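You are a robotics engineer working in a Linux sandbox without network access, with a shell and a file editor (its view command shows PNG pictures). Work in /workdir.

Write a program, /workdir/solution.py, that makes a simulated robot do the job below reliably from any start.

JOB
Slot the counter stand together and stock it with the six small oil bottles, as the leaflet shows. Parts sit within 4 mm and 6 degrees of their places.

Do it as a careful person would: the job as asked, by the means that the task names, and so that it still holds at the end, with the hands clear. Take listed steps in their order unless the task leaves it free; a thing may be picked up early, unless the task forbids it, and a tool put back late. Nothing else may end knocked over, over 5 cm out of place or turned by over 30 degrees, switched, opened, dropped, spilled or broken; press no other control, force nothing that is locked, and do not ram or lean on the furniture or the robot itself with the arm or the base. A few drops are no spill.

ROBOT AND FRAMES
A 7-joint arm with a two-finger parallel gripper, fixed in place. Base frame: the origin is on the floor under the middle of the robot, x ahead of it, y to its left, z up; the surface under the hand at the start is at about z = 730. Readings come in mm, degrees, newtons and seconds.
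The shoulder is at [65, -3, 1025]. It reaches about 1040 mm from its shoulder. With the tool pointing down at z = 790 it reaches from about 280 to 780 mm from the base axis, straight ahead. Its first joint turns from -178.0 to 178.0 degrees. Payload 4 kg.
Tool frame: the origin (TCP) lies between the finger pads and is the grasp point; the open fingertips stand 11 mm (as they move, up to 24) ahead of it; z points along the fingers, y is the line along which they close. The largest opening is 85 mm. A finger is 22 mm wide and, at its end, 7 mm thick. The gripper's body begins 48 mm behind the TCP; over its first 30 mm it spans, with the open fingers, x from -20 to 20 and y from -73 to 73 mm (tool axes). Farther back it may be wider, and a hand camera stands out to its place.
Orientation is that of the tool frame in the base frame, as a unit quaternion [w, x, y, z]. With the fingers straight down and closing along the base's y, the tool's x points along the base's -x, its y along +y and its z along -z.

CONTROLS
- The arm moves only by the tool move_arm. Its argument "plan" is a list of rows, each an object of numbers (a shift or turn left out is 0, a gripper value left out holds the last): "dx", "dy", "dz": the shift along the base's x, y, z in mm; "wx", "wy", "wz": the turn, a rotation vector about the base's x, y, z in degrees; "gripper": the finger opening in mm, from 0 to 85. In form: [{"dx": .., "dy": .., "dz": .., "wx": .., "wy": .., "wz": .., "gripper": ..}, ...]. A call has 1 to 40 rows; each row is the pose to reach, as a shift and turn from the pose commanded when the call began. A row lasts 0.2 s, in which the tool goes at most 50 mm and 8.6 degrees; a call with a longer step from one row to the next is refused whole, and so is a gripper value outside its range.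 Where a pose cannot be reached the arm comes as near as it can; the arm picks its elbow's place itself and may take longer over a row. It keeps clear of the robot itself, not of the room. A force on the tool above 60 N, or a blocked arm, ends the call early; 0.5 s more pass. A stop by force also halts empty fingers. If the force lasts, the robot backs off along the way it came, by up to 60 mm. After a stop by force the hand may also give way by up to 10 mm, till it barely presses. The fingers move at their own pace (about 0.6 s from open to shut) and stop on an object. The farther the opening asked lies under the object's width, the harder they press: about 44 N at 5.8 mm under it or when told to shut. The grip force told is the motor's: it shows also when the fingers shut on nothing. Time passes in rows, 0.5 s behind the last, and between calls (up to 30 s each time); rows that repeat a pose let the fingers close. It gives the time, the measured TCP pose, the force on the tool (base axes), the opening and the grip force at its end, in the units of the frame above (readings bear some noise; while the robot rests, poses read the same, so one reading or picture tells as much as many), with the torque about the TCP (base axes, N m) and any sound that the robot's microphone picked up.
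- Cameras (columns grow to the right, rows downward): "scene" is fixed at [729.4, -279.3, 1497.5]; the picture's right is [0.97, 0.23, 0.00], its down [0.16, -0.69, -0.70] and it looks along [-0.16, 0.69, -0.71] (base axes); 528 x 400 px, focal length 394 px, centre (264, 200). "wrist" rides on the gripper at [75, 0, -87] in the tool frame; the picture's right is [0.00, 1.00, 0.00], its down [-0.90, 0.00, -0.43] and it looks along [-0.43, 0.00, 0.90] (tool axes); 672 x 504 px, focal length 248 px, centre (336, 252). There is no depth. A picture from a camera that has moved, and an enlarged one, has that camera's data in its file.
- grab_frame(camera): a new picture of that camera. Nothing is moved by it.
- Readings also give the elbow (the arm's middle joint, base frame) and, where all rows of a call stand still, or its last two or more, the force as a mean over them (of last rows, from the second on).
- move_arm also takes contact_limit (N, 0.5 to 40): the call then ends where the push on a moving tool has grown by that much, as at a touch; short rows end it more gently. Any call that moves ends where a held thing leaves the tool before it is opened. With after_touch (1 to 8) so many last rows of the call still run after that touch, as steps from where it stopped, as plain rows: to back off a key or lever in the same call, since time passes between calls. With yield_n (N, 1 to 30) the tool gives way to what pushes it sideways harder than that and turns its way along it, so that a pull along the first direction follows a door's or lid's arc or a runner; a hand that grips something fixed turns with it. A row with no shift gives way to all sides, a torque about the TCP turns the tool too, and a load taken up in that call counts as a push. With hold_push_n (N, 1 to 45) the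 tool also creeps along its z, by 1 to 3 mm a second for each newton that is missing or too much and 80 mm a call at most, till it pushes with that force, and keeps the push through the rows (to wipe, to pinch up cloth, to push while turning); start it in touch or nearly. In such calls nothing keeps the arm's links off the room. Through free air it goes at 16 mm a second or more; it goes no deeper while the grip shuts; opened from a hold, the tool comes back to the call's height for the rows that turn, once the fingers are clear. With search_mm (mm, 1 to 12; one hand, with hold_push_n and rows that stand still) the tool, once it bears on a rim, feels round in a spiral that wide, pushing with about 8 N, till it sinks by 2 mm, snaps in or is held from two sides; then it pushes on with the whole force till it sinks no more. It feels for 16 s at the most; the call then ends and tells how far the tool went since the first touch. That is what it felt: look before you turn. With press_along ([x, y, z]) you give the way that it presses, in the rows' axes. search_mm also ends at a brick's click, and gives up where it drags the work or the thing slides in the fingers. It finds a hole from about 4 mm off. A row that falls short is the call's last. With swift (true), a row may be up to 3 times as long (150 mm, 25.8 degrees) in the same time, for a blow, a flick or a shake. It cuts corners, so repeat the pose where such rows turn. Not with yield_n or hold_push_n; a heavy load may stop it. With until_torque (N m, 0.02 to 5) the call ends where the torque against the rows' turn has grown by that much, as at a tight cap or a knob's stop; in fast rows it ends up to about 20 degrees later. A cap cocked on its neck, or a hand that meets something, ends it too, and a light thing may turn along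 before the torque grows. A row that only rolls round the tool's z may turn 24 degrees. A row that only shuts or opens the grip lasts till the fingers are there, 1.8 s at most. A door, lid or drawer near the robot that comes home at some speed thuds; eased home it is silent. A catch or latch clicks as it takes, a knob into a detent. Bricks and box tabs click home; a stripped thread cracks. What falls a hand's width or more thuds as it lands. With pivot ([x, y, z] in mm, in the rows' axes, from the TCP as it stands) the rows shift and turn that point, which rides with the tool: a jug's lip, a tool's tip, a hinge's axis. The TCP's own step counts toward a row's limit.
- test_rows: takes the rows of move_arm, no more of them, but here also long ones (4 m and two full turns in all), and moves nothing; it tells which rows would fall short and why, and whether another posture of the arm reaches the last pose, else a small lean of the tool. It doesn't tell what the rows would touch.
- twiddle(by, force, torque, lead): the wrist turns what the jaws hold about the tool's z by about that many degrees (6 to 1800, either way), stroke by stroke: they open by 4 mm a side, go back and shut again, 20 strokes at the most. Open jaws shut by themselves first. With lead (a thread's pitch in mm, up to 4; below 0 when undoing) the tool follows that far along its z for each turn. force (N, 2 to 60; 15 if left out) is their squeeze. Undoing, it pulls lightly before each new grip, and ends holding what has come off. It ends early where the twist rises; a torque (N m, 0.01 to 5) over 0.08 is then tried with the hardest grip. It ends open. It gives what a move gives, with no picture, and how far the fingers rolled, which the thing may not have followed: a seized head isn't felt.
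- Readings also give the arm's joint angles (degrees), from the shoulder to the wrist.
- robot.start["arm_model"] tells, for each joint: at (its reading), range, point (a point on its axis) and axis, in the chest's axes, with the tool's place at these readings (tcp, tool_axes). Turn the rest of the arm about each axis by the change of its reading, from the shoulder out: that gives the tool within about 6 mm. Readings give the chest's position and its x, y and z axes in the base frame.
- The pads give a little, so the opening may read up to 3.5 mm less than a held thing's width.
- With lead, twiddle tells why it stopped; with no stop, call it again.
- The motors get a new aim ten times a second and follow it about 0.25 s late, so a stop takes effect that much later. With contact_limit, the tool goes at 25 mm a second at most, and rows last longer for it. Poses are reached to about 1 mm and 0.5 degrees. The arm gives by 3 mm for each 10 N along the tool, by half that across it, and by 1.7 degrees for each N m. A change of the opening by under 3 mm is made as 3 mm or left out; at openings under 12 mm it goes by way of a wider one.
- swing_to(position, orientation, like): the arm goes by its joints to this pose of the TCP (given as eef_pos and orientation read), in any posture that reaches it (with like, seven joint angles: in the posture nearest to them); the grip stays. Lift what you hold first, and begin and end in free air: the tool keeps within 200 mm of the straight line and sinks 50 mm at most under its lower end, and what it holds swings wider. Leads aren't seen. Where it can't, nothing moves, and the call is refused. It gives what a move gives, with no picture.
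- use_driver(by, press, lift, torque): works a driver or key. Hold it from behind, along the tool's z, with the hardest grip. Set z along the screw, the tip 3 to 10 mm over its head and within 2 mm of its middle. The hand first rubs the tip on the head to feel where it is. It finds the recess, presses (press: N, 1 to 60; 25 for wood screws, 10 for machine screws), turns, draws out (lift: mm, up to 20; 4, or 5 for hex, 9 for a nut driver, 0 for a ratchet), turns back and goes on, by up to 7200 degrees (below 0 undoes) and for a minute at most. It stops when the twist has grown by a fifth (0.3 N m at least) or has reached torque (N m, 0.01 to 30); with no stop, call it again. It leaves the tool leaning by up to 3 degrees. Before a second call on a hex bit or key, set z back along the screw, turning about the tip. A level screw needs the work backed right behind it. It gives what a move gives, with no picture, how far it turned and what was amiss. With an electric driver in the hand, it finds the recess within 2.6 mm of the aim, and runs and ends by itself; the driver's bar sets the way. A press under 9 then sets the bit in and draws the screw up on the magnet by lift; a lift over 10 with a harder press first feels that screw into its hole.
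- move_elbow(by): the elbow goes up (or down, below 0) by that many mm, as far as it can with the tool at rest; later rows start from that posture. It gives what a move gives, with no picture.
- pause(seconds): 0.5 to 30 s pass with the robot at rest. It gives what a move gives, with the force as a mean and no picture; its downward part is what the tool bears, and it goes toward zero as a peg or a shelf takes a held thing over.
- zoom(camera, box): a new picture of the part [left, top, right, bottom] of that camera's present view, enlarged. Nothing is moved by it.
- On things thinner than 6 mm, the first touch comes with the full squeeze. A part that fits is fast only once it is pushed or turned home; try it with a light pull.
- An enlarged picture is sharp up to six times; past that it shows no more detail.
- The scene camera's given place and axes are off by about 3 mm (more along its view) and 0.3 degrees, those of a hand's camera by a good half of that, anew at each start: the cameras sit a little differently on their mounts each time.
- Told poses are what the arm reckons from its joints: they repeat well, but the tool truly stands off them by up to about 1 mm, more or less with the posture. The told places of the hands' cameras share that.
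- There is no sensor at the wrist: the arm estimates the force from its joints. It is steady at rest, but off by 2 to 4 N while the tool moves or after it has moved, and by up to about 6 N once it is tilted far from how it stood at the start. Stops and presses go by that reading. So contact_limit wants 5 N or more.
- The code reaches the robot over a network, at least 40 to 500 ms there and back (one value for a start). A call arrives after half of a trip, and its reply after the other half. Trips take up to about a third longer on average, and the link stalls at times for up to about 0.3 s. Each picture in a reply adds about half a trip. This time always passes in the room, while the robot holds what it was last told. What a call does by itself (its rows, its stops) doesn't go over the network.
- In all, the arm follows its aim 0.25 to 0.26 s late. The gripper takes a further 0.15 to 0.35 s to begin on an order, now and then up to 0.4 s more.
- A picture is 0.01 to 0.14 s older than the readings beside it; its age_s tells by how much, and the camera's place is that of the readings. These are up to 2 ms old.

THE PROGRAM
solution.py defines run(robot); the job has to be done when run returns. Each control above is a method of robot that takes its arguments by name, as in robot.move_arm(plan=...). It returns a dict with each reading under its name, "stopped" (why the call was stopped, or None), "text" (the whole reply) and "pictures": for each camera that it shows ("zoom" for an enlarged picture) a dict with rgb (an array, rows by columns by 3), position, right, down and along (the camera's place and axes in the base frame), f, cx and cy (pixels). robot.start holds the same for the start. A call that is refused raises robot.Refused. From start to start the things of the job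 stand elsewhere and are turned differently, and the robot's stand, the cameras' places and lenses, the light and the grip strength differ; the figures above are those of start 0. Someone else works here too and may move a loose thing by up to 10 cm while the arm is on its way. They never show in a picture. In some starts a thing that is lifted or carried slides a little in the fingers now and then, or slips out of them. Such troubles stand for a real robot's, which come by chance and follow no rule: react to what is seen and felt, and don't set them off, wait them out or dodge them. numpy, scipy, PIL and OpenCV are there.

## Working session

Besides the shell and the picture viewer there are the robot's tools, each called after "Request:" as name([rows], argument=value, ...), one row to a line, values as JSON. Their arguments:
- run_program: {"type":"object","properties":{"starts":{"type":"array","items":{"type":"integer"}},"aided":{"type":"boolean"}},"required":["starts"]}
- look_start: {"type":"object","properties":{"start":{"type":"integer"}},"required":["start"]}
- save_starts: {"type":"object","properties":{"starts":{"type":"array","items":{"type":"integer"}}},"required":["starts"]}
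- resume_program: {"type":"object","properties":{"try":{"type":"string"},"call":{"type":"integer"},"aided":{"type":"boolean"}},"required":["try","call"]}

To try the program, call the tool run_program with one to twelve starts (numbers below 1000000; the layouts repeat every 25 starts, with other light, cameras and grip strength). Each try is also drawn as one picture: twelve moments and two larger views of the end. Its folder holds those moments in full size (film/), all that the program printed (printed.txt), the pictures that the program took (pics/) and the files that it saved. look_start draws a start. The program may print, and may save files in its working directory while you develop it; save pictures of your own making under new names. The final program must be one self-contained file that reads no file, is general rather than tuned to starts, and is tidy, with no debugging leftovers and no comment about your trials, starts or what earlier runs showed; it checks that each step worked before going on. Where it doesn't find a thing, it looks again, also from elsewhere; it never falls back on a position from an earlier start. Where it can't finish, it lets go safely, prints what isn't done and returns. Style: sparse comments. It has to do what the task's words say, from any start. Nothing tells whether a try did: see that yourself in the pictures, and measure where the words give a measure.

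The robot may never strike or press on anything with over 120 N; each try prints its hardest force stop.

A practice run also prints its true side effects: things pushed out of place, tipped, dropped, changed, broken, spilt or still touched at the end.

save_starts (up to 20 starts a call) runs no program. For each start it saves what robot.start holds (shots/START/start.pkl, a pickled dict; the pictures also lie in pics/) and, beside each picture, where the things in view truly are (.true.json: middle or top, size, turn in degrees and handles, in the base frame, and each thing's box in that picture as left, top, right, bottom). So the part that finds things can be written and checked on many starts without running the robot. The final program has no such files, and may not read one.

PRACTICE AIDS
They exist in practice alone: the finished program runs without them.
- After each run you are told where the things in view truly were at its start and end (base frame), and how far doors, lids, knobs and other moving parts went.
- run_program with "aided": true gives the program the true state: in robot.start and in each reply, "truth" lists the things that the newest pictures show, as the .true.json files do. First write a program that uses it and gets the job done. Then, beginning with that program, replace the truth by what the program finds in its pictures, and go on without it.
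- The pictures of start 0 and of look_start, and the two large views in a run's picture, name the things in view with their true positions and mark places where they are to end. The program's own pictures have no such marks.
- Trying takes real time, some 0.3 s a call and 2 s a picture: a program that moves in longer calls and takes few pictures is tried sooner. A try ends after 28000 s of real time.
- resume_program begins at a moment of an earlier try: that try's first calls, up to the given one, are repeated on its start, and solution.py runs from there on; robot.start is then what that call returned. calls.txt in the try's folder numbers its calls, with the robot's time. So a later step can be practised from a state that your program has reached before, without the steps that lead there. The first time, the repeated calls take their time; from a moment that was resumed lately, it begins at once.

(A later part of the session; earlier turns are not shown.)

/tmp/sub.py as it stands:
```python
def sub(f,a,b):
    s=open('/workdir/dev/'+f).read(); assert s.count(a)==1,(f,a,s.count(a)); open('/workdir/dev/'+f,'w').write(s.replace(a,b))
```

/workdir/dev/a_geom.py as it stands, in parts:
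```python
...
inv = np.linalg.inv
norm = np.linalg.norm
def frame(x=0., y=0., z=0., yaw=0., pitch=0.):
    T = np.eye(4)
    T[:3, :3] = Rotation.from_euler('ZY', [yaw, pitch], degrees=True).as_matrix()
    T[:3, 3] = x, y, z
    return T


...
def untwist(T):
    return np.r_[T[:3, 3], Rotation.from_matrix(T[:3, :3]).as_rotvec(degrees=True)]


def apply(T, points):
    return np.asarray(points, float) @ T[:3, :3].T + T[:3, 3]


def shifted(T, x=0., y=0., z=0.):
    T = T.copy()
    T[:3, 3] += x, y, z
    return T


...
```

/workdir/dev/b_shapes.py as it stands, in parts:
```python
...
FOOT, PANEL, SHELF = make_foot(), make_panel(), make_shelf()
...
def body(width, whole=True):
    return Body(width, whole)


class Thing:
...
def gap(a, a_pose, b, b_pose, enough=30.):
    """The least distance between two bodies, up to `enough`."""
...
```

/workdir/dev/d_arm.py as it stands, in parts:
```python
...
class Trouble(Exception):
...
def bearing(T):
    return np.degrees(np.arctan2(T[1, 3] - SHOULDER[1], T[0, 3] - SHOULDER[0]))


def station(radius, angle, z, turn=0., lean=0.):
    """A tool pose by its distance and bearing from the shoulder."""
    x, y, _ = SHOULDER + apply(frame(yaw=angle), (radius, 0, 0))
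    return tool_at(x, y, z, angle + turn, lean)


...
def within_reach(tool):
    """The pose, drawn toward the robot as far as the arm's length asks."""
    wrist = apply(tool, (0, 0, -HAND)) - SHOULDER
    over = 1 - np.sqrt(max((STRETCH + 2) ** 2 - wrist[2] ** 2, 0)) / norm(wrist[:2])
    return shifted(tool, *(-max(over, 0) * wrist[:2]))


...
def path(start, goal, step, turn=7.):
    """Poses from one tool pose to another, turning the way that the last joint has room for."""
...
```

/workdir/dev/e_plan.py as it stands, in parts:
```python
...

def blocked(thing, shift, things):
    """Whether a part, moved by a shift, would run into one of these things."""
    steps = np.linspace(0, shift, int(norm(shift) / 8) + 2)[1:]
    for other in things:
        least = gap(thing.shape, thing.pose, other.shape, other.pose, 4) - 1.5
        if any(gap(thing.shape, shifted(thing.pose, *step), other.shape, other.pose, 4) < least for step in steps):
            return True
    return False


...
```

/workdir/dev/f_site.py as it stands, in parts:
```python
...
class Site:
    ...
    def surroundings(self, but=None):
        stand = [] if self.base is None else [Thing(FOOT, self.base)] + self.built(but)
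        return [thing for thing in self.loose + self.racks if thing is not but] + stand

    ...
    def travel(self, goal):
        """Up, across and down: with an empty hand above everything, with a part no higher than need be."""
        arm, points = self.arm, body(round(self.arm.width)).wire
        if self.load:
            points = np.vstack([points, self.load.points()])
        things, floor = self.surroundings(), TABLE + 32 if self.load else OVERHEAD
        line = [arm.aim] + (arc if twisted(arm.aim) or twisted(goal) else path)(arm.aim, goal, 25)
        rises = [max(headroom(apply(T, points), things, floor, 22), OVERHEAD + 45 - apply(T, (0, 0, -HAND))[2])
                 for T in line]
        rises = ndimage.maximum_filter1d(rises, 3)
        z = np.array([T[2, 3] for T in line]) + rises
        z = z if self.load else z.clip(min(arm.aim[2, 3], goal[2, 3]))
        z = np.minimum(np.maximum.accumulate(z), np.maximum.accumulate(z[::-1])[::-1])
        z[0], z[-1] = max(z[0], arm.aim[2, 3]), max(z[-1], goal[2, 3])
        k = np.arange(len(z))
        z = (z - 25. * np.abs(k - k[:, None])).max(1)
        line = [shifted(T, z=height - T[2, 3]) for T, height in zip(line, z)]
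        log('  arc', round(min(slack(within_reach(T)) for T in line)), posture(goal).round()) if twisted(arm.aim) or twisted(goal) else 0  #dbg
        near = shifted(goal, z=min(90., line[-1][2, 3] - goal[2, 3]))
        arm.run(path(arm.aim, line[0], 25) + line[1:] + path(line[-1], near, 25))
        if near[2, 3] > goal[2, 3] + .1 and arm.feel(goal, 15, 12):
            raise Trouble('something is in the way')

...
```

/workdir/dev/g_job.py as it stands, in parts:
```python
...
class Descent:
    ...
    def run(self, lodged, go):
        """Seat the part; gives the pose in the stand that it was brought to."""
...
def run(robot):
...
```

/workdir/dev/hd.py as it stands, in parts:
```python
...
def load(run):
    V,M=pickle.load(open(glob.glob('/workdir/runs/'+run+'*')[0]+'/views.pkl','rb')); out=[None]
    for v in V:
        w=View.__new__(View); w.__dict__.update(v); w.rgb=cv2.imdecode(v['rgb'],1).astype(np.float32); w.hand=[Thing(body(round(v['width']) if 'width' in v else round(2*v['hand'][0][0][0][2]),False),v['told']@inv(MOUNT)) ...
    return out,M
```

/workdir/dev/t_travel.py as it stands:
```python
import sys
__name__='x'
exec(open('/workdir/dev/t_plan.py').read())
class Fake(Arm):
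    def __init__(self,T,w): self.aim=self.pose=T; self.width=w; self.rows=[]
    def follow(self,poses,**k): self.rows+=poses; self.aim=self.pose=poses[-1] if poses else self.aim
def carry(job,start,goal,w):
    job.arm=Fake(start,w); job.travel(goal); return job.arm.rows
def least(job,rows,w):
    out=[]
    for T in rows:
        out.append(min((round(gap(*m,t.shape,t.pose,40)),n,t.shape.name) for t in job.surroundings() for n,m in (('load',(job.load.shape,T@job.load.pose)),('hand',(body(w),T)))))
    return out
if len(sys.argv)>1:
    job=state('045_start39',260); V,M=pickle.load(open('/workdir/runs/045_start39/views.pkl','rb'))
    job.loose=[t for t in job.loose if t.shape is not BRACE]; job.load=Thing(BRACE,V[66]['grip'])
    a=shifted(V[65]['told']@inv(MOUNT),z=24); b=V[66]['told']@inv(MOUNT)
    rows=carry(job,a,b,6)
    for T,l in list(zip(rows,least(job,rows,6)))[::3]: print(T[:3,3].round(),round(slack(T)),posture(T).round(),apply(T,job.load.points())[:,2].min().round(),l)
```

```bash
cd /workdir; sed -n 1,330p dev/g_job.py
```

```text
# ---------------------------------------------------------------- seating a part

class Descent:
    """Brings the held part down into its seat. The joints are snug, so a part stays where it is let go."""

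    def __init__(self, site, seat, place):
        self.site, self.arm, self.seat = site, site.arm, seat
        self.target = site.target(seat)
        self.turn = nearest_turn(seat.shape, site.base @ self.target, place)

    def tool(self, x=0., y=0., z=0., pitch=0.):
        return self.site.base @ self.target @ frame(x, y, z, 0, pitch) @ self.turn @ inv(self.site.load.pose)

    def place(self):
        """The part's pose in the stand."""
        return inv(self.site.base) @ self.site.carried().pose @ inv(self.turn)

    def offset(self):
        return (inv(self.target) @ self.place())[:3, 3]

    def sight(self):
        if not self.site.sight_held(True):
            raise Trouble(f'the {self.seat.shape.name} is not seen in the fingers')

    def ease(self, top, bottom, radius, aside, pitch):
        arm, seat = self.arm, self.seat
        limit, lag = (8, 3.5) if seat.shape is PANEL or seat.shape.rounds else (12, 5.5)
        poses = [self.tool(aside + x, y, z, pitch * np.clip((z - seat.ledge + 4) / 2.5, 0, 1))
                 for x, y, z in seat.way_down(top, bottom, radius)]
        for k in range(0, len(poses), 20):
            stopped = arm.follow(poses[k:k + 20], contact_limit=limit)
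            log('    eased', radius, self.offset(), 'lag', round(arm.pose[2, 3] - arm.aim[2, 3], 1), arm.force, bool(stopped))  #dbg
            if stopped or arm.pose[2, 3] > arm.aim[2, 3] + lag:
                return

    def lower(self, bottom, enough, aside=0., pitch=0.):
        """Down toward a height, again in other circles after a catch; tells whether it got low enough."""
        seat, arm = self.seat, self.arm
        for radius in (1.4, 2., 1.4, 2.6, 1.4, 3.2):
            top = min(self.offset()[2], seat.depth) + 3
            arm.feel(self.tool(aside, 0, top, pitch), 3)
            self.ease(top, bottom, radius, aside, pitch)
            if self.offset()[2] < enough:
                return True
            arm.follow([shifted(arm.pose, z=.5)])
            log('  CAUGHT', seat.shape.name, self.offset())  #dbg
            self.sight()
            if self.offset()[2] < enough:
                return True
        return False

    def push(self):
        shape = self.seat.shape
        self.arm.feel(self.tool(z=-12), 1.5, 6 if shape.rounds else 10 if shape is PANEL else 15)
        log('  pushed', self.site.deviation(self.seat, self.site.carried().pose), self.arm.force, self.arm.reply['torque'])  #dbg
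        if self.offset()[2] < -6:
            raise Trouble(f'the {shape.name} has missed its seat')
        if shape in BOARDS and self.offset()[2] > 2.8:
            self.slide()

    def slide(self):
        """Work a board that is in at one end to and fro under a press, till its other notch takes."""
        for x in (0, 3, 5, 7, 0, -3, -5, -7, 0, 6, 9, 0, -6, -9, 0):
            self.arm.feel(self.tool(x, 0, -1), .7, 20)
            log('    slid', x, self.offset(), self.arm.force)  #dbg
            if self.offset()[2] < 2.3:
                self.arm.feel(self.tool(z=-8), 1.5, 15)
                return

    def sweep(self):
        """Bring the brace down aslant, which draws both loose panels to their stops and so under its notches."""
        arm, ledge = self.arm, self.seat.ledge
        self.target = shifted(self.target, -self.target[0, 3])
        if not self.lower(ledge + 14, ledge + 19, 7):
            return
        for x, z, limit in ((-3.4, ledge + .5, 14), (-3.4, ledge - 3, 14), (-6.3, ledge - 2.5, 14),
                            (-1.5, ledge - 4, 14), (-1.5, -5, 18)):
            arm.feel(self.tool(x, 0, z), .7, limit)
            log('    swept', self.offset(), arm.force)  #dbg
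        arm.press_to(self.tool(.5, 0, self.offset()[2] - 5), 25)
        log('    centred', self.offset(), arm.force)  #dbg

    def run(self, lodged, go):
        """Seat the part; gives the pose in the stand that it was brought to."""
        seat, arm, board = self.seat, self.arm, self.seat.shape in BOARDS
        if not lodged:
            self.site.travel(self.tool(y=-seat.dodge, z=seat.depth + 20))
            self.sight()
            self.site.sight_stand()
        ends = apply(inv(self.target) @ self.place(), [(-SPAN, 0, 0), (SPAN, 0, 0)])[:, 2]
        log('  ends', ends) if lodged else 0  #dbg
        if board and ends.max() < seat.ledge - 2.5:
            self.push()
        else:
            if lodged and board:
                arm.feel(self.tool(self.offset()[0], 0, seat.depth - 6), 1.5, 20)
            if seat.shape is BRACE:
                self.sweep()
            elif self.lower(0, seat.ledge - 3 if board else 4, pitch=board * lodged * (-1) ** go):
                self.push()
        if self.offset()[2] > max(seat.depth - 4, 4):
            raise Trouble(f'the {seat.shape.name} does not go in')
        if seat.shape is SIGN and self.offset()[2] < 4:
            self.site.overdraw = np.clip(self.site.overdraw - .8 * lodged * self.target[0, 3], -7, 7)
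            arm.press_to(self.tool(self.site.overdraw - self.target[0, 3], 0, -6), 25)
            log('  squared', self.place()[:3, 3] - seat.pose[:3, 3], arm.force)  #dbg
        return self.place()


# ---------------------------------------------------------------- the job

PATIENCE = 12
UP = np.array([0., 0., 200.])


class Job(Site):
    """Picks, carries and seats the parts, and sets right what goes amiss."""

    def __init__(self, robot):
        super().__init__(robot)
        self.grip = self.origin = self.doubted = None
        self.overdraw = 0.
        self.tries, self.failed = collections.Counter(), collections.Counter()
        self.chance = np.random.default_rng(0)

    def trespass(self, points):
        """How far points come, low down, over ground beyond the kit, where unknown things may stand."""
        known = cv2.convexHull(np.vstack([self.ground, SHOULDER[:2]]).astype(np.float32))
        low = [p for p in points if p[2] < OVERHEAD + 60]
        return max([0.] + [30 - cv2.pointPolygonTest(known, tuple(map(float, p[:2])), True) for p in low])

    def venture(self, tool):
        """The cost of the hand's trespass at a pose; a low wrist has to stay over known ground."""
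        tip, *hand = apply(tool, grid([0], [0], (0, -100, -200, -300)))
        far = self.trespass(hand)
        return np.inf if hand[-1][2] < OVERHEAD - 15 and far > self.trespass([tip]) + 45 else far / 40

    def best_pose(self, poses, grip, rise, things):
        """Of some poses of a part, the one that suits a grip best, with its cost."""
        costs = [strain(pose, grip, rise) + self.venture(pose @ grip.tool) for pose in poses]
        best = np.inf, None
        for k in np.argsort(costs)[:24]:
            if costs[k] >= best[0]:
                break
            free = room(poses[k], grip, things)
            if free > 1.2 and costs[k] + (12 - free) / 5 < best[0]:
                best = costs[k] + (12 - free) / 5, poses[k]
        return best

    def plan(self, thing, ways, places, rise, others):
        """The grip, the part's pose and the place that go best together, or None."""
        least, best = np.inf, None
        for grip in ways:
            cost = grip.cost + 1.5 * self.failed[grip]
            if cost < least:
                taking, pose = self.best_pose([thing.pose @ turn for turn in turns(thing.shape)], grip, 25, others)
                if cost + taking < least:
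                    setting, place = self.best_pose(places, grip, rise, others) if places else (0, pose)
                    if cost + taking + setting < least:
                        least, best = cost + taking + setting, (grip, pose, place)
        log('  plan', round(least, 1)) if best else 0  #dbg
        return best

    def free_places(self, thing, rolls, keep):
        """Poses, rolled about its x, at which a part may be set down among the kit, off the things to keep free."""
        def cells(points):
            return np.round((points[:, :2] - self.base[:2, 3]) / 5 + 200).astype(np.int32).clip(0, 399)
        shape, rated = thing.shape, []
        clear = cv2.fillConvexPoly(np.zeros((400, 400), np.uint8), cells(self.ground), 1)
        for other in self.surroundings(thing) + keep:
            cv2.fillConvexPoly(clear, cv2.convexHull(cells(other.points())), 0)
        clear = 5 * ndimage.distance_transform_edt(clear).T
        for spot in self.chance.permutation(np.argwhere(clear > 20))[:2000]:
            pose = frame(*(self.base[:2, 3] + 5 * (spot - 200)), 0, self.chance.uniform(0, 360))
            pose = pose @ twist((0, 0, 0, self.chance.choice(rolls), 0, 0))
            pose = pose @ frame(*-shape.middle, yaw=90 if shape.rounds else 0)
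            least = clear[tuple(cells(apply(pose, shape.wire)).T)].min()
            if least > 15:
                far = max(norm(pose[:2, 3] - SHOULDER[:2]) - 560, 0) / 5 + norm(pose[:2, 3] - thing.pose[:2, 3]) / 20
                rated.append((min(least, 70 if shape.rounds else 40) - far, pose))
        return [on_floor(shape, pose, TABLE) for _, pose in ranked(rated)[:150]]

    def end_places(self, thing):
        """Poses of a board on end in a rack's wide slot, its top edge toward the robot."""
        places, shape = [], thing.shape
        for rack, bar, turn in itertools.product(self.racks, (-35, 35), turns(shape)):
            slot = rack.pose @ frame(bar, RACK_SLOTS[PANEL], RACKED - TABLE)
            slot = slot @ frame(yaw=0 if (inv(slot) @ frame(*SHOULDER))[0, 3] > 0 else 180)
            place = slot @ frame(-shape.middle[2], 0, BOARD_END, pitch=90) @ turn
            if all(gap(shape, place, other.shape, other.pose) > 12 for other in self.screens(thing)):
                places.append(place)
        return places

    def to_seat(self, thing, seat, others):
        """The stage and plan that bring a part straight into its seat, or None."""
        shape, firm = thing.shape, firm_grips(thing.shape)
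        best = self.lodged(seat, thing.pose) and self.plan(thing, firm, None, 0, others)
        if best:
            return 'lodged', *best
        if thing.pose[2, 2] > .85 and not blocked(thing, UP, [t for t in others if t.shape not in (FOOT, RACK)]):
            places = [self.base @ seat.pose @ turn for turn in turns(shape)]
            best = self.plan(thing, firm, places, seat.depth + 14, others)
            return best and ('seat', *best)

    def to_table(self, thing, keep=()):
        """The stage and plan that set a part down elsewhere, upright or a step nearer to that; or None."""
        def stages():
            if self.racks and shape in BOARDS and abs(thing.pose[2, 1]) > .7:
                yield 'end', self.end_places(thing)
            yield 'aside', [place for place in self.free_places(thing, (0,), list(keep))
                            if shape.rounds or self.plan(Thing(shape, place), firm_grips(shape), None, 0, others)]
            yield 'aside', self.free_places(thing, (-50, 50) if shape is SHELF else (-90, 90), list(keep))

        shape, others = thing.shape, self.surroundings(thing)
        for stage, places in () if blocked(thing, UP, self.screens(thing)) else stages():
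            best = places and self.plan(thing, grips(shape), places, 25, others)
            if best:
                return stage, *best

    def obstacle(self, thing, seat):
        """A loose part that keeps another from going to its seat, if there is one."""
        spots, others = [thing.middle(), (self.base @ seat.pose)[:3, 3]], self.surroundings(thing)
        near = sorted((t for t in self.loose if t is not thing and t.shape is not PANEL),
                      key=lambda t: min(norm(t.points() - spot, axis=1).min() for spot in spots))[:4]
        for gone in itertools.chain(*(itertools.combinations(near, n) for n in (1, 2))):
            if self.to_seat(thing, seat, [t for t in others if t not in gone]):
                return gone[0]

    def plan_drag(self, thing):
        """How to draw a part to where it can be gripped, or else at least nearer; never off the known ground."""
        shape, others, options = thing.shape, self.surroundings(thing), []

        def inland(part):
            return cv2.pointPolygonTest(self.ground, tuple(map(float, part.middle()[:2])), True)

        @functools.lru_cache(None)
        def outcome(angle, length):
            pull = apply(frame(yaw=angle), (length, 0, 0))
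            end = Thing(shape, shifted(thing.pose, *pull))
            if inland(end) < min(inland(thing), 20) or length > 15 and blocked(thing, pull, others):
                return np.inf, pull
            free = min(gap(shape, end.pose, t.shape, t.pose, 40) for t in others)
            return (abs(norm(end.middle()[:2] - SHOULDER[:2]) - 480) / 4 + self.trespass(end.middle()[None]) - free
                    + 30 * self.chance.random()), pull

        for grip, angles, press in drags(thing):
            cost = strain(thing.pose, grip, 25)
            if cost < np.inf and room(thing.pose, grip, others) > 1.2:
                for angle, length in itertools.product(angles, (15, 45, 75, 105, 145)):
                    worth, pull = outcome(angle, length)
                    options.append((worth + 5 * cost, grip, pull, press))
        best, judged = None, set()
        for cost, grip, pull, press in sorted(options, key=lambda option: option[0]):
            way = [shifted(thing.pose, *(pull * t)) for t in (.25, .5, .75, 1)]
            if cost < np.inf and tuple(pull) not in judged and all(self.best_pose([T], grip, 25, others)[1] is not None
                                                                   for T in way):
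                judged.add(tuple(pull))
                best = best or (grip, pull, press)
                end = Thing(shape, way[-1])
                if not blocked(end, UP, self.screens(thing)) and self.plan(end, grips(shape), None, 0, others):
                    return grip, pull, press
        if not best:
            raise Trouble(f'there is no way to hold the {shape.name}')
        return best

    def drag(self, thing):
        arm, (grip, pull, press) = self.arm, self.plan_drag(thing)
        log('stage drag', thing.shape.name, pull, press, 'lean', round(np.degrees(np.arccos(-(thing.pose @ grip.tool)[2, 2]))))  #dbg
        self.straighten()
        arm.fingers(0)
        tool = thing.pose @ grip.tool
        self.travel(within_reach(shifted(tool, z=30)))
        if arm.feel(shifted(tool, z=-press), 2.5, 6) == bool(press):
            log('  touched', arm.pose[:3, 3] - tool[:3, 3], arm.force)  #dbg
            arm.go(shifted(arm.aim, z=-press / 5))
            log('  pressed', arm.force)  #dbg
            arm.feel(shifted(arm.aim, *pull), 3, 20)
            log('  dragged', arm.pose[:3, 3] - tool[:3, 3], arm.force)  #dbg
            thing.pose = shifted(thing.pose, *(arm.pose - tool)[:2, 3])
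        arm.go(shifted(arm.aim, z=30), 9)
        self.look_again(thing)

    def plan_pull(self):
        """How to draw the foot within reach: the edge to take, the tool's pose, the shift and what is in the way."""
        options = []
        for (side, half), drift in itertools.product(((90, 95), (270, 95), (0, 125), (180, 125)), (0, -.2, .2)):
            rim = self.base @ frame(yaw=side) @ frame(half)
            tools = [rim @ tool_at(24, 0, 21, 0, lean) for lean in (20, 28, 36, 44)]
            tool = max(tools, key=lambda T: min(slack(T), 15))
            pulls = (rim[:3, :3] @ (-length, drift * length, 0) for length in range(10, 200, 8))
            pull = next((pull for pull in pulls if workable(shifted(self.base, *pull), 8)), None)
            if pull is None:
                continue
            swept = ([(FOOT, shifted(self.base, *(pull * t))) for t in (.3, .6, 1)]
                     + [(body(85), shifted(tool, *(pull * t))) for t in (0, .5, 1)])
            gaps = {t: min(gap(*moved, t.shape, t.pose, 10.) for moved in swept) for t in self.loose + self.racks}
            hit = [t for t in gaps if gaps[t] < 2]
            light = [t for t in hit if t.shape is SHELF or t.shape.rounds]
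            cost = norm(pull) + 20 * abs(drift) - 5 * min(gaps.values(), default=10) + 999 * len(hit) - 900 * len(light)
            options.append((-cost, (rim, tool, pull, light)))
        if not options:
            raise Trouble('the stand is out of reach')
        log('pull', *ranked(options)[0][1][2:], ranked(options)[0][0])  #dbg
        return ranked(options)[0][1]

    def draw_near(self):
        """Pull the foot toward the robot by its far edge, if the back of the stand would be out of reach."""
        arm = self.arm
        for _ in range(5):
            if workable(self.base, 3):
                return
            rim, tool, pull, in_the_way = self.plan_pull()
            choice = in_the_way and self.to_table(in_the_way[0], [Thing(FOOT, shifted(self.base, *pull))])
            if choice:
                self.handle(in_the_way[0], None, *choice)
                continue
            self.straighten()
            arm.fingers(85)
            self.travel(shifted(tool, z=50))
            if self.sight_foot([self.picture()], 6) and not arm.feel(tool, 5):
                arm.feel(shifted(tool, *(pull - 14 * rim[:3, 0])), 5, 25)
                self.base = shifted(self.base, *((arm.pose - tool)[:2, 3] + 14 * rim[:2, 0]))
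                arm.go(shifted(arm.aim, *(10 * rim[:3, 0])), 5)
            if in_the_way:
                self.take_stock()
            self.inspect()

    def holding(self):
```

```bash
cd /workdir; sed -n 331,600p dev/g_job.py; python dev/t_travel.py 1
```

```text
        return -4.5 < self.arm.width - self.grip.width < 2.5

    def pick(self, thing, grip):
        shape, arm = thing.shape, self.arm

        def tool(back=0.):
            return thing.pose @ frame(*(grip.away * back)) @ grip.tool

        log('pick', shape.name, grip.tool[:3, 3], 'lean', round(np.degrees(np.arccos(-tool()[2, 2]))), 'firm' * grip.firm, posture(tool()).round())  #dbg
        self.doubted = thing
        arm.fingers(grip.opening)
        self.travel(within_reach(tool(1)))
        if not self.sight(thing, [self.picture(thing.points())], 8):
            raise Trouble(f'the {shape.name} is not where it was')
        arm.go(tool(.88))
        self.grip = grip
        arm.feel(tool(), 4, 6)
        if norm((arm.pose - tool())[:3, 3]) < 3.5 and (self.sight(thing, self.close_up(thing), 3) or not grip.firm):
            if norm(untwist(inv(tool()) @ arm.pose)) > 1.5:
                arm.feel(tool(), 2)
            arm.fingers(0)
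            log('  width', arm.width, arm.force, arm.reply['grasp_force'])  #dbg
            if self.holding():
                self.note_rack(thing)
                self.loose.remove(thing)
                self.load, self.doubted = Thing(shape, inv(arm.pose) @ thing.pose), None
                return
        self.failed[grip] += 1
        self.release()
        raise Trouble(f'the {shape.name} was not gripped')

    def lift(self):
        """Draw the part up along the fingers' pads."""
        arm = self.arm
        up = (0, 0, 1) - arm.aim[2, 1] * arm.aim[:3, 1]
        if arm.feel(shifted(arm.aim, *(24 * up / norm(up))), 5, 15):
            raise Trouble(f'the {self.load.shape.name} is caught')

    def release(self):
        arm, grip = self.arm, self.grip
        arm.fingers(grip.opening)
        self.load = None
        away = (arm.aim @ inv(grip.tool))[:3, :3] @ grip.away
        arm.go(shifted(arm.aim, *(away * (36 / norm(away) if grip.firm else 1.2))), 9)

    def set_down(self, place):
        """Lower the held part onto a place, feeling for a slot there; tells whether it came all the way down."""
        arm = self.arm
        self.travel(shifted(place, z=36) @ inv(self.load.pose))
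        self.sight_held(self.grip.firm)
        for aside in (0, 1, -1, 2, -2, 3.5, -3.5):
            tool = place @ frame(y=aside) @ inv(self.load.pose)
            arm.feel(shifted(tool, z=16), 3)
            arm.feel(shifted(tool, z=-10), 1.5, 6)
            log('  set down', aside, arm.pose[:3, 3] - tool[:3, 3], arm.force)  #dbg
            if arm.pose[2, 3] < tool[2, 3] + 6:
                return True
            arm.go(shifted(arm.aim, z=5))
        return False

    def lean_over(self):
        """Tip a board that stands on end away from the hand, so that it comes to rest on its slot's rim."""
        arm, board = self.arm, self.carried()
        normal = board.pose[:3, 1] * np.sign(board.pose[:3, 1] @ arm.pose[:3, 2])
        pivot = board.middle() - (0, 0, BOARD_END - 6)

        def tipped(angle):
            return twist(np.r_[pivot, angle * np.cross((0, 0, 1), normal)]) @ frame(*-pivot)

        arm.follow([shifted(tipped(angle), z=.6) @ arm.pose for angle in range(2, 17, 2)], contact_limit=8)
        return Thing(board.shape, tipped(21) @ board.pose)

    def put_back(self):
        """Set the held part down where it came from, or else on what is below it."""
        arm, down = self.arm, False
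        with contextlib.suppress(Trouble):
            if self.origin is not None and not arm.feel(shifted(arm.aim, z=30), 5, 15):
                down = self.set_down(self.origin)
        if not down:
            arm.feel(shifted(arm.aim, z=TABLE - 5 - self.carried().points()[:, 2].min()), 2.5, 6)
        thing = self.carried()
        self.release()
        return thing

    def review(self, seats, sides=(0,)):
        """Measure the stand, and count parts as loose that are not in the gaps of their seats; tells if none is."""
        empty, well = self.inspect(sides), True
        log('  lean', [round(float(self.lean(s)), 1) for s in PANELS if s in self.placed], built_truth(self))  #dbg
        for seat in seats:
            pose = self.base @ self.placed[seat]
            if seat in empty or not self.lodged(seat, pose):
                log('  AMISS', seat.shape.name, seat in empty, self.deviation(seat, pose))  #dbg
                del self.placed[seat]
                self.loose.append(Thing(seat.shape, pose))
                well = False
        return well

    def movable(self):
        """The parts in the stand that no later part holds down."""
        placed = [seat for seat in STEPS if seat in self.placed]
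        return [seat for seat in placed if seat in STEPS[5:] or seat is placed[-1] or placed[-1] in PANELS]

    def pending(self):
        """The first seat that is empty, or whose part does not sit right and can still be seen to."""
        return next((seat for seat in STEPS if seat not in self.placed
                     or seat in self.movable() and not self.seated(seat) and self.tries[seat] < 7), None)

    def askew(self, seat):
        """Whether the panels should be set upright before a part goes into this seat."""
        if seat in (*PANELS, None) or STEPS[-1] in self.placed or self.tries[seat, 'plumb'] > 2:
            return False
        left, right = self.lean(LEFT), self.lean(RIGHT)
        entered = seat in self.placed and self.placed[seat][2, 3] <= seat.pose[2, 3] + seat.ledge - 3
        if seat.shape is BRACE and not entered:
            return False
        if seat.shape is SIGN:
            return abs(left - right) > .45 or abs(left) > 1.5
        return not seat.shape.rounds and (abs(left - right) > 1 or abs(left) > 1.5)

    def plumb(self, panel, shifts):
        """Take a panel by the top of its tall post and draw that to these distances from upright."""
        arm, thing = self.arm, Thing(PANEL, self.base @ self.placed[panel])
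        best = self.plan(thing, POST_GRIPS, None, 0, self.surroundings(panel))
        if not best:
            return
        grip = self.grip = best[0]
        tool = thing.pose @ grip.tool
        self.travel(shifted(tool, z=40))
        self.sight_stand()
        if not arm.feel(self.base @ self.placed[panel] @ grip.tool, 5, 6):
            arm.fingers(0)
            for x in shifts if self.holding() else ():
                arm.press_to(self.base @ shifted(panel.pose, x, 0, -4) @ grip.tool, 20)
                log('  plumbed', x, (inv(self.base) @ arm.pose @ inv(grip.tool))[:3, 3] - panel.pose[:3, 3], arm.force)  #dbg
                self.placed[panel] = panel.pose
        self.release()

    def square_up(self):
        """Set both panels upright. A left one that leans in comes out only when the right one pushes it."""
        left = self.lean(LEFT)
        self.straighten()
        pushing = left > .7 and STEPS[2] in self.placed
        if pushing or abs(self.lean(RIGHT)) > .2:
            self.plumb(RIGHT, (-min(7 + 3.4 * left, 14), 0) if pushing else (0,))
            self.inspect()
        if abs(self.lean(LEFT)) > .2:
            self.plumb(LEFT, (0,))

    def advance(self, seat):
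        """Take a part for this seat one stage on."""
        def distance(thing):
            whim = 60 * max(self.tries[seat] - 4, 0) * self.chance.random()
            return norm(thing.middle() - near) + whim - 999 * self.lodged(seat, thing.pose)

        near = next((t.middle() for t in self.loose if seat is LEFT and t.shape is BRACE),
                    apply(self.base @ seat.pose, seat.shape.middle))
        if seat in self.placed:
            self.loose.append(Thing(seat.shape, self.base @ self.placed.pop(seat)))
        thing = min((t for t in self.loose if t.shape is seat.shape), key=distance, default=None)
        if not thing:
            raise Trouble(f'the {seat.shape.name} was not found')
        if self.doubted and self.doubted.overlaps(thing):
            self.doubted = None
            return self.look_again(thing)
        snap(self)  #dbg
        choice = self.to_seat(thing, seat, self.surroundings(thing))
        if not choice:
            thing = self.obstacle(thing, seat) or thing
            choice = self.to_table(thing)
        if choice:
            self.handle(thing, seat, *choice)
        else:
            self.drag(thing)

    def handle(self, thing, seat, stage, grip, pose, place):
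        """Pick a part up and take it to its seat, or to a place on the way there."""
        log('stage', stage, thing.shape.name, self.tries[seat])  #dbg
        thing.pose, self.origin = pose, None
        self.straighten()
        self.pick(thing, grip)
        if stage != 'lodged':
            self.lift()
            self.origin = thing.pose
        if stage in ('seat', 'lodged'):
            self.placed[seat] = Descent(self, seat, place).run(stage == 'lodged', self.tries[seat])
            self.release()
            if not self.review([seat]):
                raise Trouble(f'the {seat.shape.name} is not in its place')
            return
        if not self.set_down(place):
            raise Trouble(f'the {thing.shape.name} could not be set down')
        thing = self.lean_over() if stage == 'end' else settled(self.carried())
        self.release()
        self.loose.append(thing)
        if thing.pose[2, 2] < .99:
            self.look_again(thing)

    def look_again(self, thing):
        self.straighten()
        self.travel(station(480, bearing(thing.pose), 1090))
        self.loose.remove(thing)
        self.loose += filter(None, [self.examine(thing)])

    def let_go(self):
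        """Empty the hand and take it out of the way; notes where a part that it held may be."""
        if self.load:
            thing = self.carried()
            try:
                self.arm.rest()
                if self.holding():
                    thing = self.put_back()
            finally:
                self.load = None
                self.loose.append(thing)
            tell(self)  #dbg
        self.straighten()

    def work(self):
        """Go through the steps till a last look finds all well; gives what went amiss last otherwise."""
        self.straighten()
        self.find_foot()
        self.take_stock()
        amiss, sure = None, True
        while max(self.tries.values(), default=0) < PATIENCE:
            seat = self.pending()
            try:
                if not sure:
                    self.tries[seat, 'look'] += 1
                    self.let_go()
                    self.take_stock()
                    sure = self.review(self.movable(), (-90, 0, 90))
                elif self.askew(seat):
                    self.tries[seat, 'plumb'] += 1
                    self.square_up()
                    sure = self.review(self.movable())
                elif seat:
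                    self.tries[seat] += 1
                    self.draw_near()
                    self.advance(seat)
                else:
                    sure = self.review(self.movable(), (-90, 0, 90))
                    if not self.pending():
                        return None
            except (Trouble, self.robot.Refused) as trouble:
                log('TROUBLE', trouble, self.load and (self.load.shape.name, self.carried().middle()))  #dbg
                print('Looking again:', trouble)
                amiss, sure = trouble, False
        return amiss or 'a part does not stay in its place'


def run(robot):
    robot = Spy(robot)  #dbg
    job = Job(robot)
    try:
        amiss = job.work()
        if amiss:
            print('Stopped:', amiss)
            job.let_go()
    except (Trouble, robot.Refused) as trouble:
        print('Stopped:', trouble)
    finally:  #dbg
        dump(job)  #dbg
    for name, count in collections.Counter(seat.shape.name for seat in STEPS if not job.seated(seat)).items():
        print(f'Not done: {count} x {name} not in place')
[487. 379. 918.] 58 [  20.   47.    0.  131. -135.   74.  -24.] 785.0 (31, 'load', 'rack')
[493. 379. 944.] 79 [  17.   44.    0.  127. -125.   72.  -30.] 811.0 (34, 'load', 'side panel')
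[501. 380. 953.] 117 [  13.   46.    0.  120. -113.   73.  -35.] 820.0 (32, 'load', 'side panel')
[510. 380. 958.] 154 [  11.   48.    0.  112. -103.   74.  -41.] 824.0 (29, 'load', 'side panel')
[518. 380. 960.] 144 [  9.  50.   0. 103. -94.  77. -47.] 826.0 (24, 'load', 'side panel')
[527. 381. 992.] 129 [  9.  50.   0.  94. -86.  81. -56.] 857.0 (24, 'load', 'side panel')
[ 535.  381. 1010.] 111 [  9.  51.   0.  83. -79.  85. -63.] 874.0 (26, 'load', 'side panel')
[ 543.  382. 1011.] 92 [  9.  54.   0.  73. -73.  90. -68.] 874.0 (24, 'load', 'side panel')
[ 552.  382. 1015.] 70 [ 10.  58.   0.  61. -69.  95. -73.] 876.0 (23, 'load', 'side panel')
[ 560.  382. 1025.] 45 [ 11.  61.   0.  47. -65. 102. -79.] 884.0 (22, 'load', 'side panel')
[ 569.  383. 1036.] 14 [ 13.  66.   0.  30. -63. 109. -87.] 893.0 (23, 'load', 'side panel')
[ 562.  379. 1045.] -2 [ 14.  67.   0.  23. -60. 114. -89.] 900.0 (34, 'load', 'side panel')
[ 544.  372. 1045.] -4 [ 16.  64.   0.  26. -54. 114. -85.] 900.0 (40, 'hand', 'foot')
[ 531.  364. 1045.] -5 [ 17.  61.   0.  28. -47. 114. -81.] 901.0 (40, 'hand', 'foot')
[ 523.  356. 1045.] -5 [ 19.  58.   0.  29. -41. 114. -79.] 904.0 (40, 'hand', 'foot')
[ 520.  349. 1045.] -4 [ 21.  56.   0.  30. -35. 114. -76.] 909.0 (40, 'hand', 'foot')
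[ 509.  337. 1076.] -5 [ 23.  50.   0.  31. -29. 114. -75.] 946.0 (40, 'hand', 'foot')
[ 509.  329. 1086.] -4 [ 25.  48.   0.  31. -22. 114. -73.] 966.0 (40, 'hand', 'foot')
[ 523.  326. 1080.] 0 [ 28.  48.   0.  29. -15. 113. -72.] 970.0 (40, 'hand', 'foot')
[ 549.  331. 1054.] 2 [ 30.  52.   0.  24.  -8. 112. -71.] 957.0 (40, 'hand', 'foot')
[596. 351. 981.] -2 [ 32.  61.   0.  18.  -2. 108. -70.] 898.0 (3, 'load', 'side panel')
[626. 363. 953.] -2 [ 35.  63.   0.  18.   5. 101. -71.] 886.0 (-3, 'load', 'side panel')
[665. 384. 879.] -2 [ 37.  70.   0.  18.  11.  91. -74.] 829.0 (25, 'hand', 'side panel')
[676. 388. 877.] 4 [ 39.  68.   0.  23.  15.  85. -77.] 839.0 (25, 'hand', 'side panel')
[676. 388. 833.] 12 [ 39.  69.   0.  29.  16.  79. -79.] 795.0 (21, 'hand', 'side panel')
```

```bash
cd /workdir; cp -r dev /tmp/dev_bak11; cat /tmp/sub.py; cat dev/t_flow.py; sed -n 1,80p dev/t_plan.py; grep -n "def gap" -A22 dev/b_shapes.py
```

```text
def sub(f,a,b):
    s=open('/workdir/dev/'+f).read(); assert s.count(a)==1,(f,a,s.count(a)); open('/workdir/dev/'+f,'w').write(s.replace(a,b))
# dry run of the whole plan; python t_flow.py FIRST LAST [N moved variants]
import sys
_a=sys.argv[1:]; __name__='x'
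exec(open('/workdir/dev/t_plan.py').read().replace("    for _ in range(20):\n        if not workable(job.base,8): job.base=job.base@frame(y=-8)\n",""))
def flow(job):
    out=[]
    def handle(thing,seat,stage,grip,pose,place):
        out.append(f"{stage[0]}{lean(grip.tool)}" if stage=='seat' else f"[{stage} {thing.shape.name} {thing.middle()[:2].round()}>{apply(place,thing.shape.middle)[:2].round()}]")
        job.loose.remove(thing)
        if stage=='seat': job.placed[seat]=seat.pose
        else: job.loose.append(Thing(thing.shape,place))
    def drag(thing):
        g,pull,_=job.plan_drag(thing); out.append(f"[DRAG {thing.shape.name} {pull.round()}]"); thing.pose=shifted(thing.pose,*pull)
    job.handle,job.drag,job.doubted=handle,drag,None
    for _ in range(5):
        if workable(job.base,3): break
        rim,tool,pull,way=job.plan_pull(); cost=_LOG[-1].split()[-1]
        c=way and job.to_table(way[0],[Thing(FOOT,shifted(job.base,*pull))])
        if c: handle(way[0],None,*c); continue
        out.append(f"pull{norm(pull):.0f}({float(cost):.0f}){'HIT' if way else ''}"); job.base=shifted(job.base,*pull)
    for seat in STEPS:
        if not any(t.shape is seat.shape for t in job.loose): job.placed[seat]=seat.pose; out.append('-'); continue
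        for k in range(5):
            try: job.advance(seat)
            except Trouble as e: out.append(f'FAIL {e}'); break
            if seat in job.placed: break
        if seat not in job.placed:
            out.append('FAIL '+seat.shape.name); job.loose.remove(next(t for t in job.loose if t.shape is seat.shape)); job.placed[seat]=seat.pose
    return ' '.join(out)
n=int(_a[2]) if len(_a)>2 else 0
for s in range(int(_a[0]),int(_a[1])+1):
    if not n:
        t0=time.time(); print(s,flow(world(s)),round(time.time()-t0),flush=True)
    for v in range(n):
        job=world(s); rng=np.random.default_rng(1000*s+v)
        for _ in range(200):
            t=rng.choice([t for t in job.loose if t.shape is SHELF or t.shape.rounds]); a=rng.uniform(0,6.3); d=rng.uniform(50,100)
            P=shifted(t.pose,d*np.cos(a),d*np.sin(a))@frame(yaw=rng.uniform(-20,20))
            if min(gap(t.shape,P,o.shape,o.pose) for o in job.surroundings(t))>8 and cv2.pointPolygonTest(job.ground,tuple(map(float,P[:2,3])),True)>-20: break
        t.pose=P; r=flow(job)
        if '[' in r or 'FAIL' in r or 'HIT' in r: print(s,v,t.shape.name,P[:2,3].round(),r,flush=True)
exec(open('/workdir/dev/lib.py').read()); exec(src('a_geom.py','b_shapes.py','c_vision.py','d_arm.py','e_plan.py','f_site.py','g_job.py','z_dbg.py'))
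def world(s):
    d=json.load(open(f'/workdir/shots/{s}/pics/000_scene.true.json'))
    tr=d if isinstance(d,list) else d.get('things',d)
    it=truth_items(tr); base=[p for m,p in it if m is FOOT][0]
    if [t for t in tr if t['name']=='stand foot'][0]['size'][0]<200: base=base@frame(yaw=90)
    if abs(wrap(yaw_of(base)+90-bearing(base)))>90: base=base@frame(yaw=180)
    job=Job.__new__(Job); job.base=base; job.loose=[Thing(m,p) for m,p in it if m is not FOOT]; job.racks=[]; job.placed={}; job.load=None
    job.tries=collections.Counter(); job.failed=collections.Counter(); job.chance=np.random.default_rng(s)
    for t in job.loose: job.note_rack(t)
    job.ground=cv2.convexHull(np.vstack([t.points() for t in job.surroundings()])[:, :2].astype(np.float32))[:,0]
    for _ in range(20):
        if not workable(job.base,8): job.base=job.base@frame(y=-8)
    return job
def lean(T): return round(np.degrees(np.arccos(-T[2,2])))
if __name__=='__main__':
    rng=np.random.default_rng(0)
    for s in range(12):
        job=world(s); out=[]; t0=time.time()
        for seat in STEPS:
            c=[t for t in job.loose if t.shape is seat.shape]
            if not c: out.append('-'); job.placed[seat]=seat.pose; continue
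            th=min(c,key=lambda t: norm(t.middle()-(job.base@seat.pose)[:3,3]))
            try:
                st,g,pose,place=job.choose(th,seat); out.append(f"{st[0]}{lean(g.tool)}/{_LOG[-1].split()[-1]}")
            except TypeError: out.append('FAIL'+str(blocked(th,UP,job.surroundings(th))))
            job.loose.remove(th); job.placed[seat]=seat.pose
        print(s,len(job.racks),' '.join(out),round(time.time()-t0))
def load_views(run,idx):
    V,M=pickle.load(open(glob.glob('/workdir/runs/'+run+'*')[0]+'/views.pkl','rb')); out=[]
    for i in idx:
        d=V[i-1]; v=View.__new__(View); v.rgb=cv2.imdecode(d['rgb'],1).astype(np.float32); v.index=0
        for k in ('told','pose','f','centre','wood'): setattr(v,k,d[k])
        v.hand=[Thing(body(round(d['width']),False),d['told']@inv(MOUNT))]; out.append(v)
    return out,V[idx[0]-1]['base']
def state(run,call):
    d=pickle.load(open(glob.glob('/workdir/runs/'+run+'*')[0]+'/states.pkl','rb'))[call]
    job=world(0); job.base,job.ground=d['base'],d['ground']; job.racks=[Thing(RACK,T) for T in d['racks']]
    job.loose=[Thing(KIT[k],T) for k,T in d['loose']]; job.placed={STEPS[k]:T for k,T in d['placed'].items()}
    return job
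243:def gap(a, a_pose, b, b_pose, enough=30.):
244-    """The least distance between two bodies, up to `enough`."""
245-    least, T = enough, inv(b_pose) @ a_pose
246-    for one, other, pose in ((a, b, T), (b, a, inv(T))):
247-        p = apply(pose, one.wire)
248-        low, high = other.boxes[:, 0::2].min(0), other.boxes[:, 1::2].max(0)
249-        p = p[np.all((p > low - least) & (p < high + least), axis=1)]
250-        if len(p):
251-            least = min(least, box_distance(p, other.boxes))
252-    return least
253-
```

```bash
cd /workdir; export OMP_NUM_THREADS=1; (python dev/t_flow.py 0 8 > /tmp/flow_a0.txt 2>&1 & python dev/t_flow.py 9 17 > /tmp/flow_b0.txt 2>&1; wait); cat /tmp/flow_a0.txt /tmp/flow_b0.txt; ls shots; sed -n 1,120p dev/b_shapes.py
```

```text
0 pull92(-46) s26 s26 s16 s6 s6 s16 s16 s15 s15 s33 s15 s15 s15 s16 2
1 s26 s26 s16 s6 s6 s16 s16 s25 s15 s15 s15 s25 s15 s16 1
2 s26 s26 s16 s6 s6 s16 s16 s25 s15 s15 s15 s15 s15 s16 1
3 s26 s26 s16 s6 s6 s16 s16 s15 s25 s15 s15 s15 s15 s16 1
4 s26 s26 s16 s6 s6 s16 s16 s46 s15 s33 s15 s15 s15 s16 1
5 pull82(-32) s26 s26 s16 s6 s6 s16 s16 s15 s40 s15 s15 s15 s15 s16 1
6 s26 s26 s16 s6 s6 s16 s16 s15 s25 s15 s15 s15 s15 s16 1
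7 s26 s26 s16 s6 s6 s16 s16 s15 s15 s15 s15 s15 s15 s16 1
8 s26 s26 s16 s6 s6 s16 s16 s25 s25 s15 s15 s15 s15 s16 1
9 s26 s26 s16 s6 s6 s16 s16 s15 s15 s15 s15 s15 s15 s16 1
10 s26 s26 s16 s6 s6 s16 s16 s15 s15 s15 s15 s15 s15 s16 1
11 pull26(24) s26 s26 s16 s6 s6 s16 s16 s15 s15 s15 s15 s15 s15 s16 1
12 pull51(-5) s26 s26 s16 s6 s6 s16 s16 s25 s33 s15 s15 s15 s15 s24 1
13 pull18(32) s26 s26 s16 s6 s6 s16 s16 s15 s15 s15 s15 s15 s15 s16 1
14 [aside green bottle [506. 251.]>[300. 461.]] pull66(-16) s26 s26 s16 s6 s6 s16 s16 s15 s33 s15 s15 s15 s15 s16 2
15 s26 s26 s16 s6 s6 s16 s16 s15 s15 s15 s15 s15 s15 s16 1
16 s26 s26 s16 s6 s6 s16 s16 s15 s15 s15 s15 s15 s15 s16 1
17 s26 s26 s16 s6 s6 s16 s16 s15 s15 s15 s15 s15 s15 s16 1
0
1
10
11
12
13
14
15
16
17
2
3
4
5
6
7
8
9

# ---------------------------------------------------------------- shapes

def edge(a, b, n1, n2, step=3.):
    """Samples along an edge: point, direction and the normals of the two faces."""
    a, b = np.array(a, float), np.array(b, float)
    length = norm(b - a)
    if length < 3.5:
        return []
    n = max(1, int((length - 2) / step))
    return [(a + (b - a) * (1 + (length - 2) * (i + .5) / n) / length, (b - a) / length, n1, n2)
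            for i in range(n)]


def prism(profile, axis, low, high):
    """Edges of a counter-clockwise outline drawn out along the axis (1: y, 2: z)."""
    def lift(p, c):
        return np.insert(np.array(p, float), axis, c)
    pts = np.array(profile, float)
    runs = np.roll(pts, -1, 0) - pts
    normals = runs[:, ::-1] * (1, -1) / norm(runs, axis=1)[:, None]
    out = []
    for i, p in enumerate(pts):
        side = lift(normals[i], 0)
        for c, way in ((low, -1), (high, 1)):
            out += edge(lift(p, c), lift(p + runs[i], c), side, lift((0, 0), way))
        out += edge(lift(p, low), lift(p, high), lift(normals[i - 1], 0), side, (high - low) / 7)
    return out


def circle(x, radius, z, n, outward=1, up=1):
    out = []
    for a in np.arange(n) * 2 * np.pi / n:
        r = np.array([np.cos(a), np.sin(a), 0.])
        out.append((r * radius + (x, 0, z), np.array([-r[1], r[0], 0.]), r * outward, np.array([0., 0., up])))
    return out


def rectangle(x0, x1, y0, y1):
    return [(x0, y0), (x1, y0), (x1, y1), (x0, y1)]


def corners(box):
    return np.array(list(itertools.product(*np.reshape(box, (3, 2)))), float)


def grid(xs, ys, zs):
    return list(itertools.product(xs, ys, zs))


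def ring(radius, z, n):
    return [sample[0] for sample in circle(0, radius, z, n)]


def along_rim(profile, axis, level, depth):
    """Points that lie `depth` inside an outline (outside, if below 0), at a level on the axis."""
    outline, out = np.array(profile, np.float32), []
    for a, b in zip(outline, np.roll(outline, -1, 0)):
        n = round(norm(b - a) / 14)
        for t in (np.arange(n) + .5) / max(n, 1):
            p = a + (b - a) * t + (b - a)[::-1] * (-1, 1) / norm(b - a) * depth
            if cv2.pointPolygonTest(outline, tuple(map(float, p)), True) / depth > .9:
                out.append(np.insert(p, axis, level))
    return out


def wire(boxes, step=9.):
    """Points along the edges of boxes."""
    out = []
    for box in boxes:
        for a, b in itertools.combinations(corners(box), 2):
            if np.count_nonzero(a != b) == 1:
                out.append(np.linspace(a, b, int(norm(b - a) / step) + 2))
    return np.vstack(out)


COLOURS = ('brown', 'red', 'blue', 'green', 'yellow', 'black', 'white')


class Shape:
    """Edges to fit, boxes (x0, x1, y0, y1, z0, z1) that fill the body, and points on and off its colour.

    `inside` and `outside` suit the part as it stands, seen from above; `on` and `off` suit any pose.
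    """

    def __init__(self, name, colour, edges, boxes, inside=(), outside=(), on=(), off=()):
        self.name, self.colour = name, COLOURS.index(colour)
        self.points, self.tangents, self.n1, self.n2 = (np.array(c, float) for c in zip(*edges))
        self.colours = np.full(len(self.points), self.colour)
        self.boxes = np.array(boxes, float)
        self.wire, self.core = wire(self.boxes), wire(self.boxes + (1.5, -1.5) * 3)
        self.inside, self.outside, self.on, self.off = (np.array(p, float) for p in (inside, outside, on, off))
        self.low, self.high = self.boxes[:, 0::2].min(0), self.boxes[:, 1::2].max(0)
        self.middle = (self.low + self.high) / 2
        size = self.high - self.low
        self.radii = np.sqrt(size @ size - size ** 2) / 2
        self.leeway = np.r_[7, 7, 7, np.minimum(np.degrees(7 / self.radii), 12)]
        self.rounds = []

    @staticmethod
    def joined(members):
        """One shape from (shape, pose) pairs that lie square to each other."""
        edges, boxes = [], []
        for shape, T in members:
            edges += zip(apply(T, shape.points), *(v @ T[:3, :3].T for v in (shape.tangents, shape.n1, shape.n2)))
            for box in shape.boxes:
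                c = apply(T, corners(box))
                boxes.append(np.c_[c.min(0), c.max(0)].ravel())
        whole = Shape('stand', 'brown', edges, boxes)
        whole.colours = np.concatenate([shape.colours for shape, _ in members])
        return whole


SPAN, BOARD_END = 95., 113.
FOOT_HEIGHT, TAB, CAP = 20., 12., 11.8
POCKETS = (-57., 0., 57.)


def make_foot():
    edges = prism(rectangle(-125, 125, -95, 95), 2, 0, FOOT_HEIGHT)
```

```bash
cd /workdir; python - <<'E'
exec(open('/tmp/sub.py').read())
sub('f_site.py',"""        arm.run(path(arm.aim, line[0], 25) + line[1:] + path(line[-1], near, 25))
""","""        poses = path(arm.aim, line[0], 25) + line[1:] + path(line[-1], near, 25)
        if strays(poses, [Thing(hand, np.eye(4))] + [self.load] * bool(self.load), things):
            raise Trouble('there is no clear way within reach')
        arm.run(poses)
""")
sub('f_site.py',"""        arm, points = self.arm, body(round(self.arm.width)).wire
        if self.load:
            points = np.vstack([points, self.load.points()])
""","""        arm, hand = self.arm, body(round(self.arm.width))
        points = np.vstack([hand.wire, self.load.points()]) if self.load else hand.wire
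""")
sub('e_plan.py',"""def blocked(thing, shift, things):
""",'''def strays(poses, riders, things):
    """Whether what rides with the tool meets a thing where the arm's limits take it off these poses."""
    astray = [real for T, real in zip(poses, map(attainable, poses)) if norm(untwist(inv(T) @ real)) > 10]
    return any(gap(rider.shape, T @ rider.pose, thing.shape, thing.pose, 4) < 4
               for T, rider, thing in itertools.product(astray, riders, things))


def blocked(thing, shift, things):
''')
sub('g_job.py',"""        for other in self.surroundings(thing) + keep:
""","""        behind = Thing(FOOT, shifted(self.base, *apply(frame(yaw=bearing(self.base)), (130, 0, 0))))
        for other in self.surroundings(thing) + keep + [behind]:
""")
E
python dev/t_travel.py 1 2>&1 | tail -2
python - <<'E'
s=open('/workdir/dev/t_flow.py').read()
s=s.replace("""def flow(job):
    out=[]
    def handle(thing,seat,stage,grip,pose,place):
""","""class Fake(Arm):
    def __init__(self,T,w): self.aim=self.pose=T; self.width=w; self.rows=[]
    def follow(self,poses,**k): self.rows+=poses; self.aim=self.pose=poses[-1] if poses else self.aim
def trips(job,thing,seat,stage,grip,pose,place,out):
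    job.arm=Fake(station(480,bearing(job.base),1090),grip.opening)
    try:
        job.travel(within_reach(pose@frame(*grip.away)@grip.tool))
        job.loose.remove(thing); job.load=Thing(thing.shape,inv(grip.tool)); job.arm=Fake(shifted(pose@grip.tool,z=24),grip.width)
        try: job.travel(shifted(place,z=seat.depth+20 if stage=='seat' else 36)@grip.tool)
        finally: job.loose.append(thing); job.load=None
    except Trouble as e: out.append('STRAY')
def flow(job):
    out=[]
    def handle(thing,seat,stage,grip,pose,place):
        trips(job,thing,seat,stage,grip,pose,place,out)
""")
s=s.replace("if '[' in r or","if '[' in r or 'STRAY' in r or")
open('/workdir/dev/t_flow.py','w').write(s)
E
export OMP_NUM_THREADS=1; (python dev/t_flow.py 0 8 > /tmp/flow_a1.txt 2>&1 & python dev/t_flow.py 9 17 > /tmp/flow_b1.txt 2>&1; wait); cat /tmp/flow_a1.txt /tmp/flow_b1.txt
```

```text
  File "<string>", line 1172, in travel
x.Trouble: there is no clear way within reach
0 pull92(-46) s26 s26 s16 s6 s6 s16 s16 s15 s15 s33 s15 s15 s15 s16 4
1 s26 s26 s16 s6 s6 s16 s16 s25 s15 s15 s15 s25 s15 s16 4
2 s26 s26 s16 s6 s6 s16 s16 s25 s15 s15 s15 s15 s15 s16 4
3 s26 s26 s16 s6 s6 s16 s16 s15 s25 s15 s15 s15 s15 s16 3
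4 s26 s26 s16 s6 s6 s16 s16 s46 s15 s33 s15 s15 s15 s16 4
5 pull82(-32) s26 s26 s16 s6 s6 s16 s16 s15 s40 s15 s15 s15 s15 s16 4
6 s26 s26 s16 s6 s6 s16 s16 s15 s25 s15 s15 s15 s15 s16 3
7 s26 s26 s16 s6 s6 s16 s16 s15 s15 s15 s15 s15 s15 s16 3
8 s26 s26 s16 s6 s6 s16 s16 s25 s25 s15 s15 s15 s15 s16 3
9 s26 s26 s16 s6 s6 s16 s16 s15 s15 s15 s15 s15 s15 s16 4
10 s26 s26 s16 s6 s6 s16 s16 s15 s15 s15 s15 s15 s15 s16 4
11 pull26(24) s26 s26 s16 s6 s6 s16 s16 s15 s15 s15 s15 s15 s15 s16 4
12 pull51(-5) s26 s26 s16 s6 s6 s16 s16 s25 s33 s15 s15 s15 s15 s24 4
13 pull18(32) s26 s26 s16 s6 s6 s16 s16 s15 s15 s15 s15 s15 s15 s16 3
14 [aside green bottle [506. 251.]>[310. 426.]] pull66(-16) s26 s26 s16 s6 s6 s16 s16 s15 s33 s15 s15 s15 s15 s16 4
15 s26 s26 s16 s6 s6 s16 s16 s15 s15 s15 s15 s15 s15 s16 3
16 s26 s26 s16 s6 s6 s16 s16 s15 s15 s15 s15 s15 s15 s16 3
17 s26 s26 s16 s6 s6 s16 s16 s15 s15 s15 s15 s15 s15 s16 3
```

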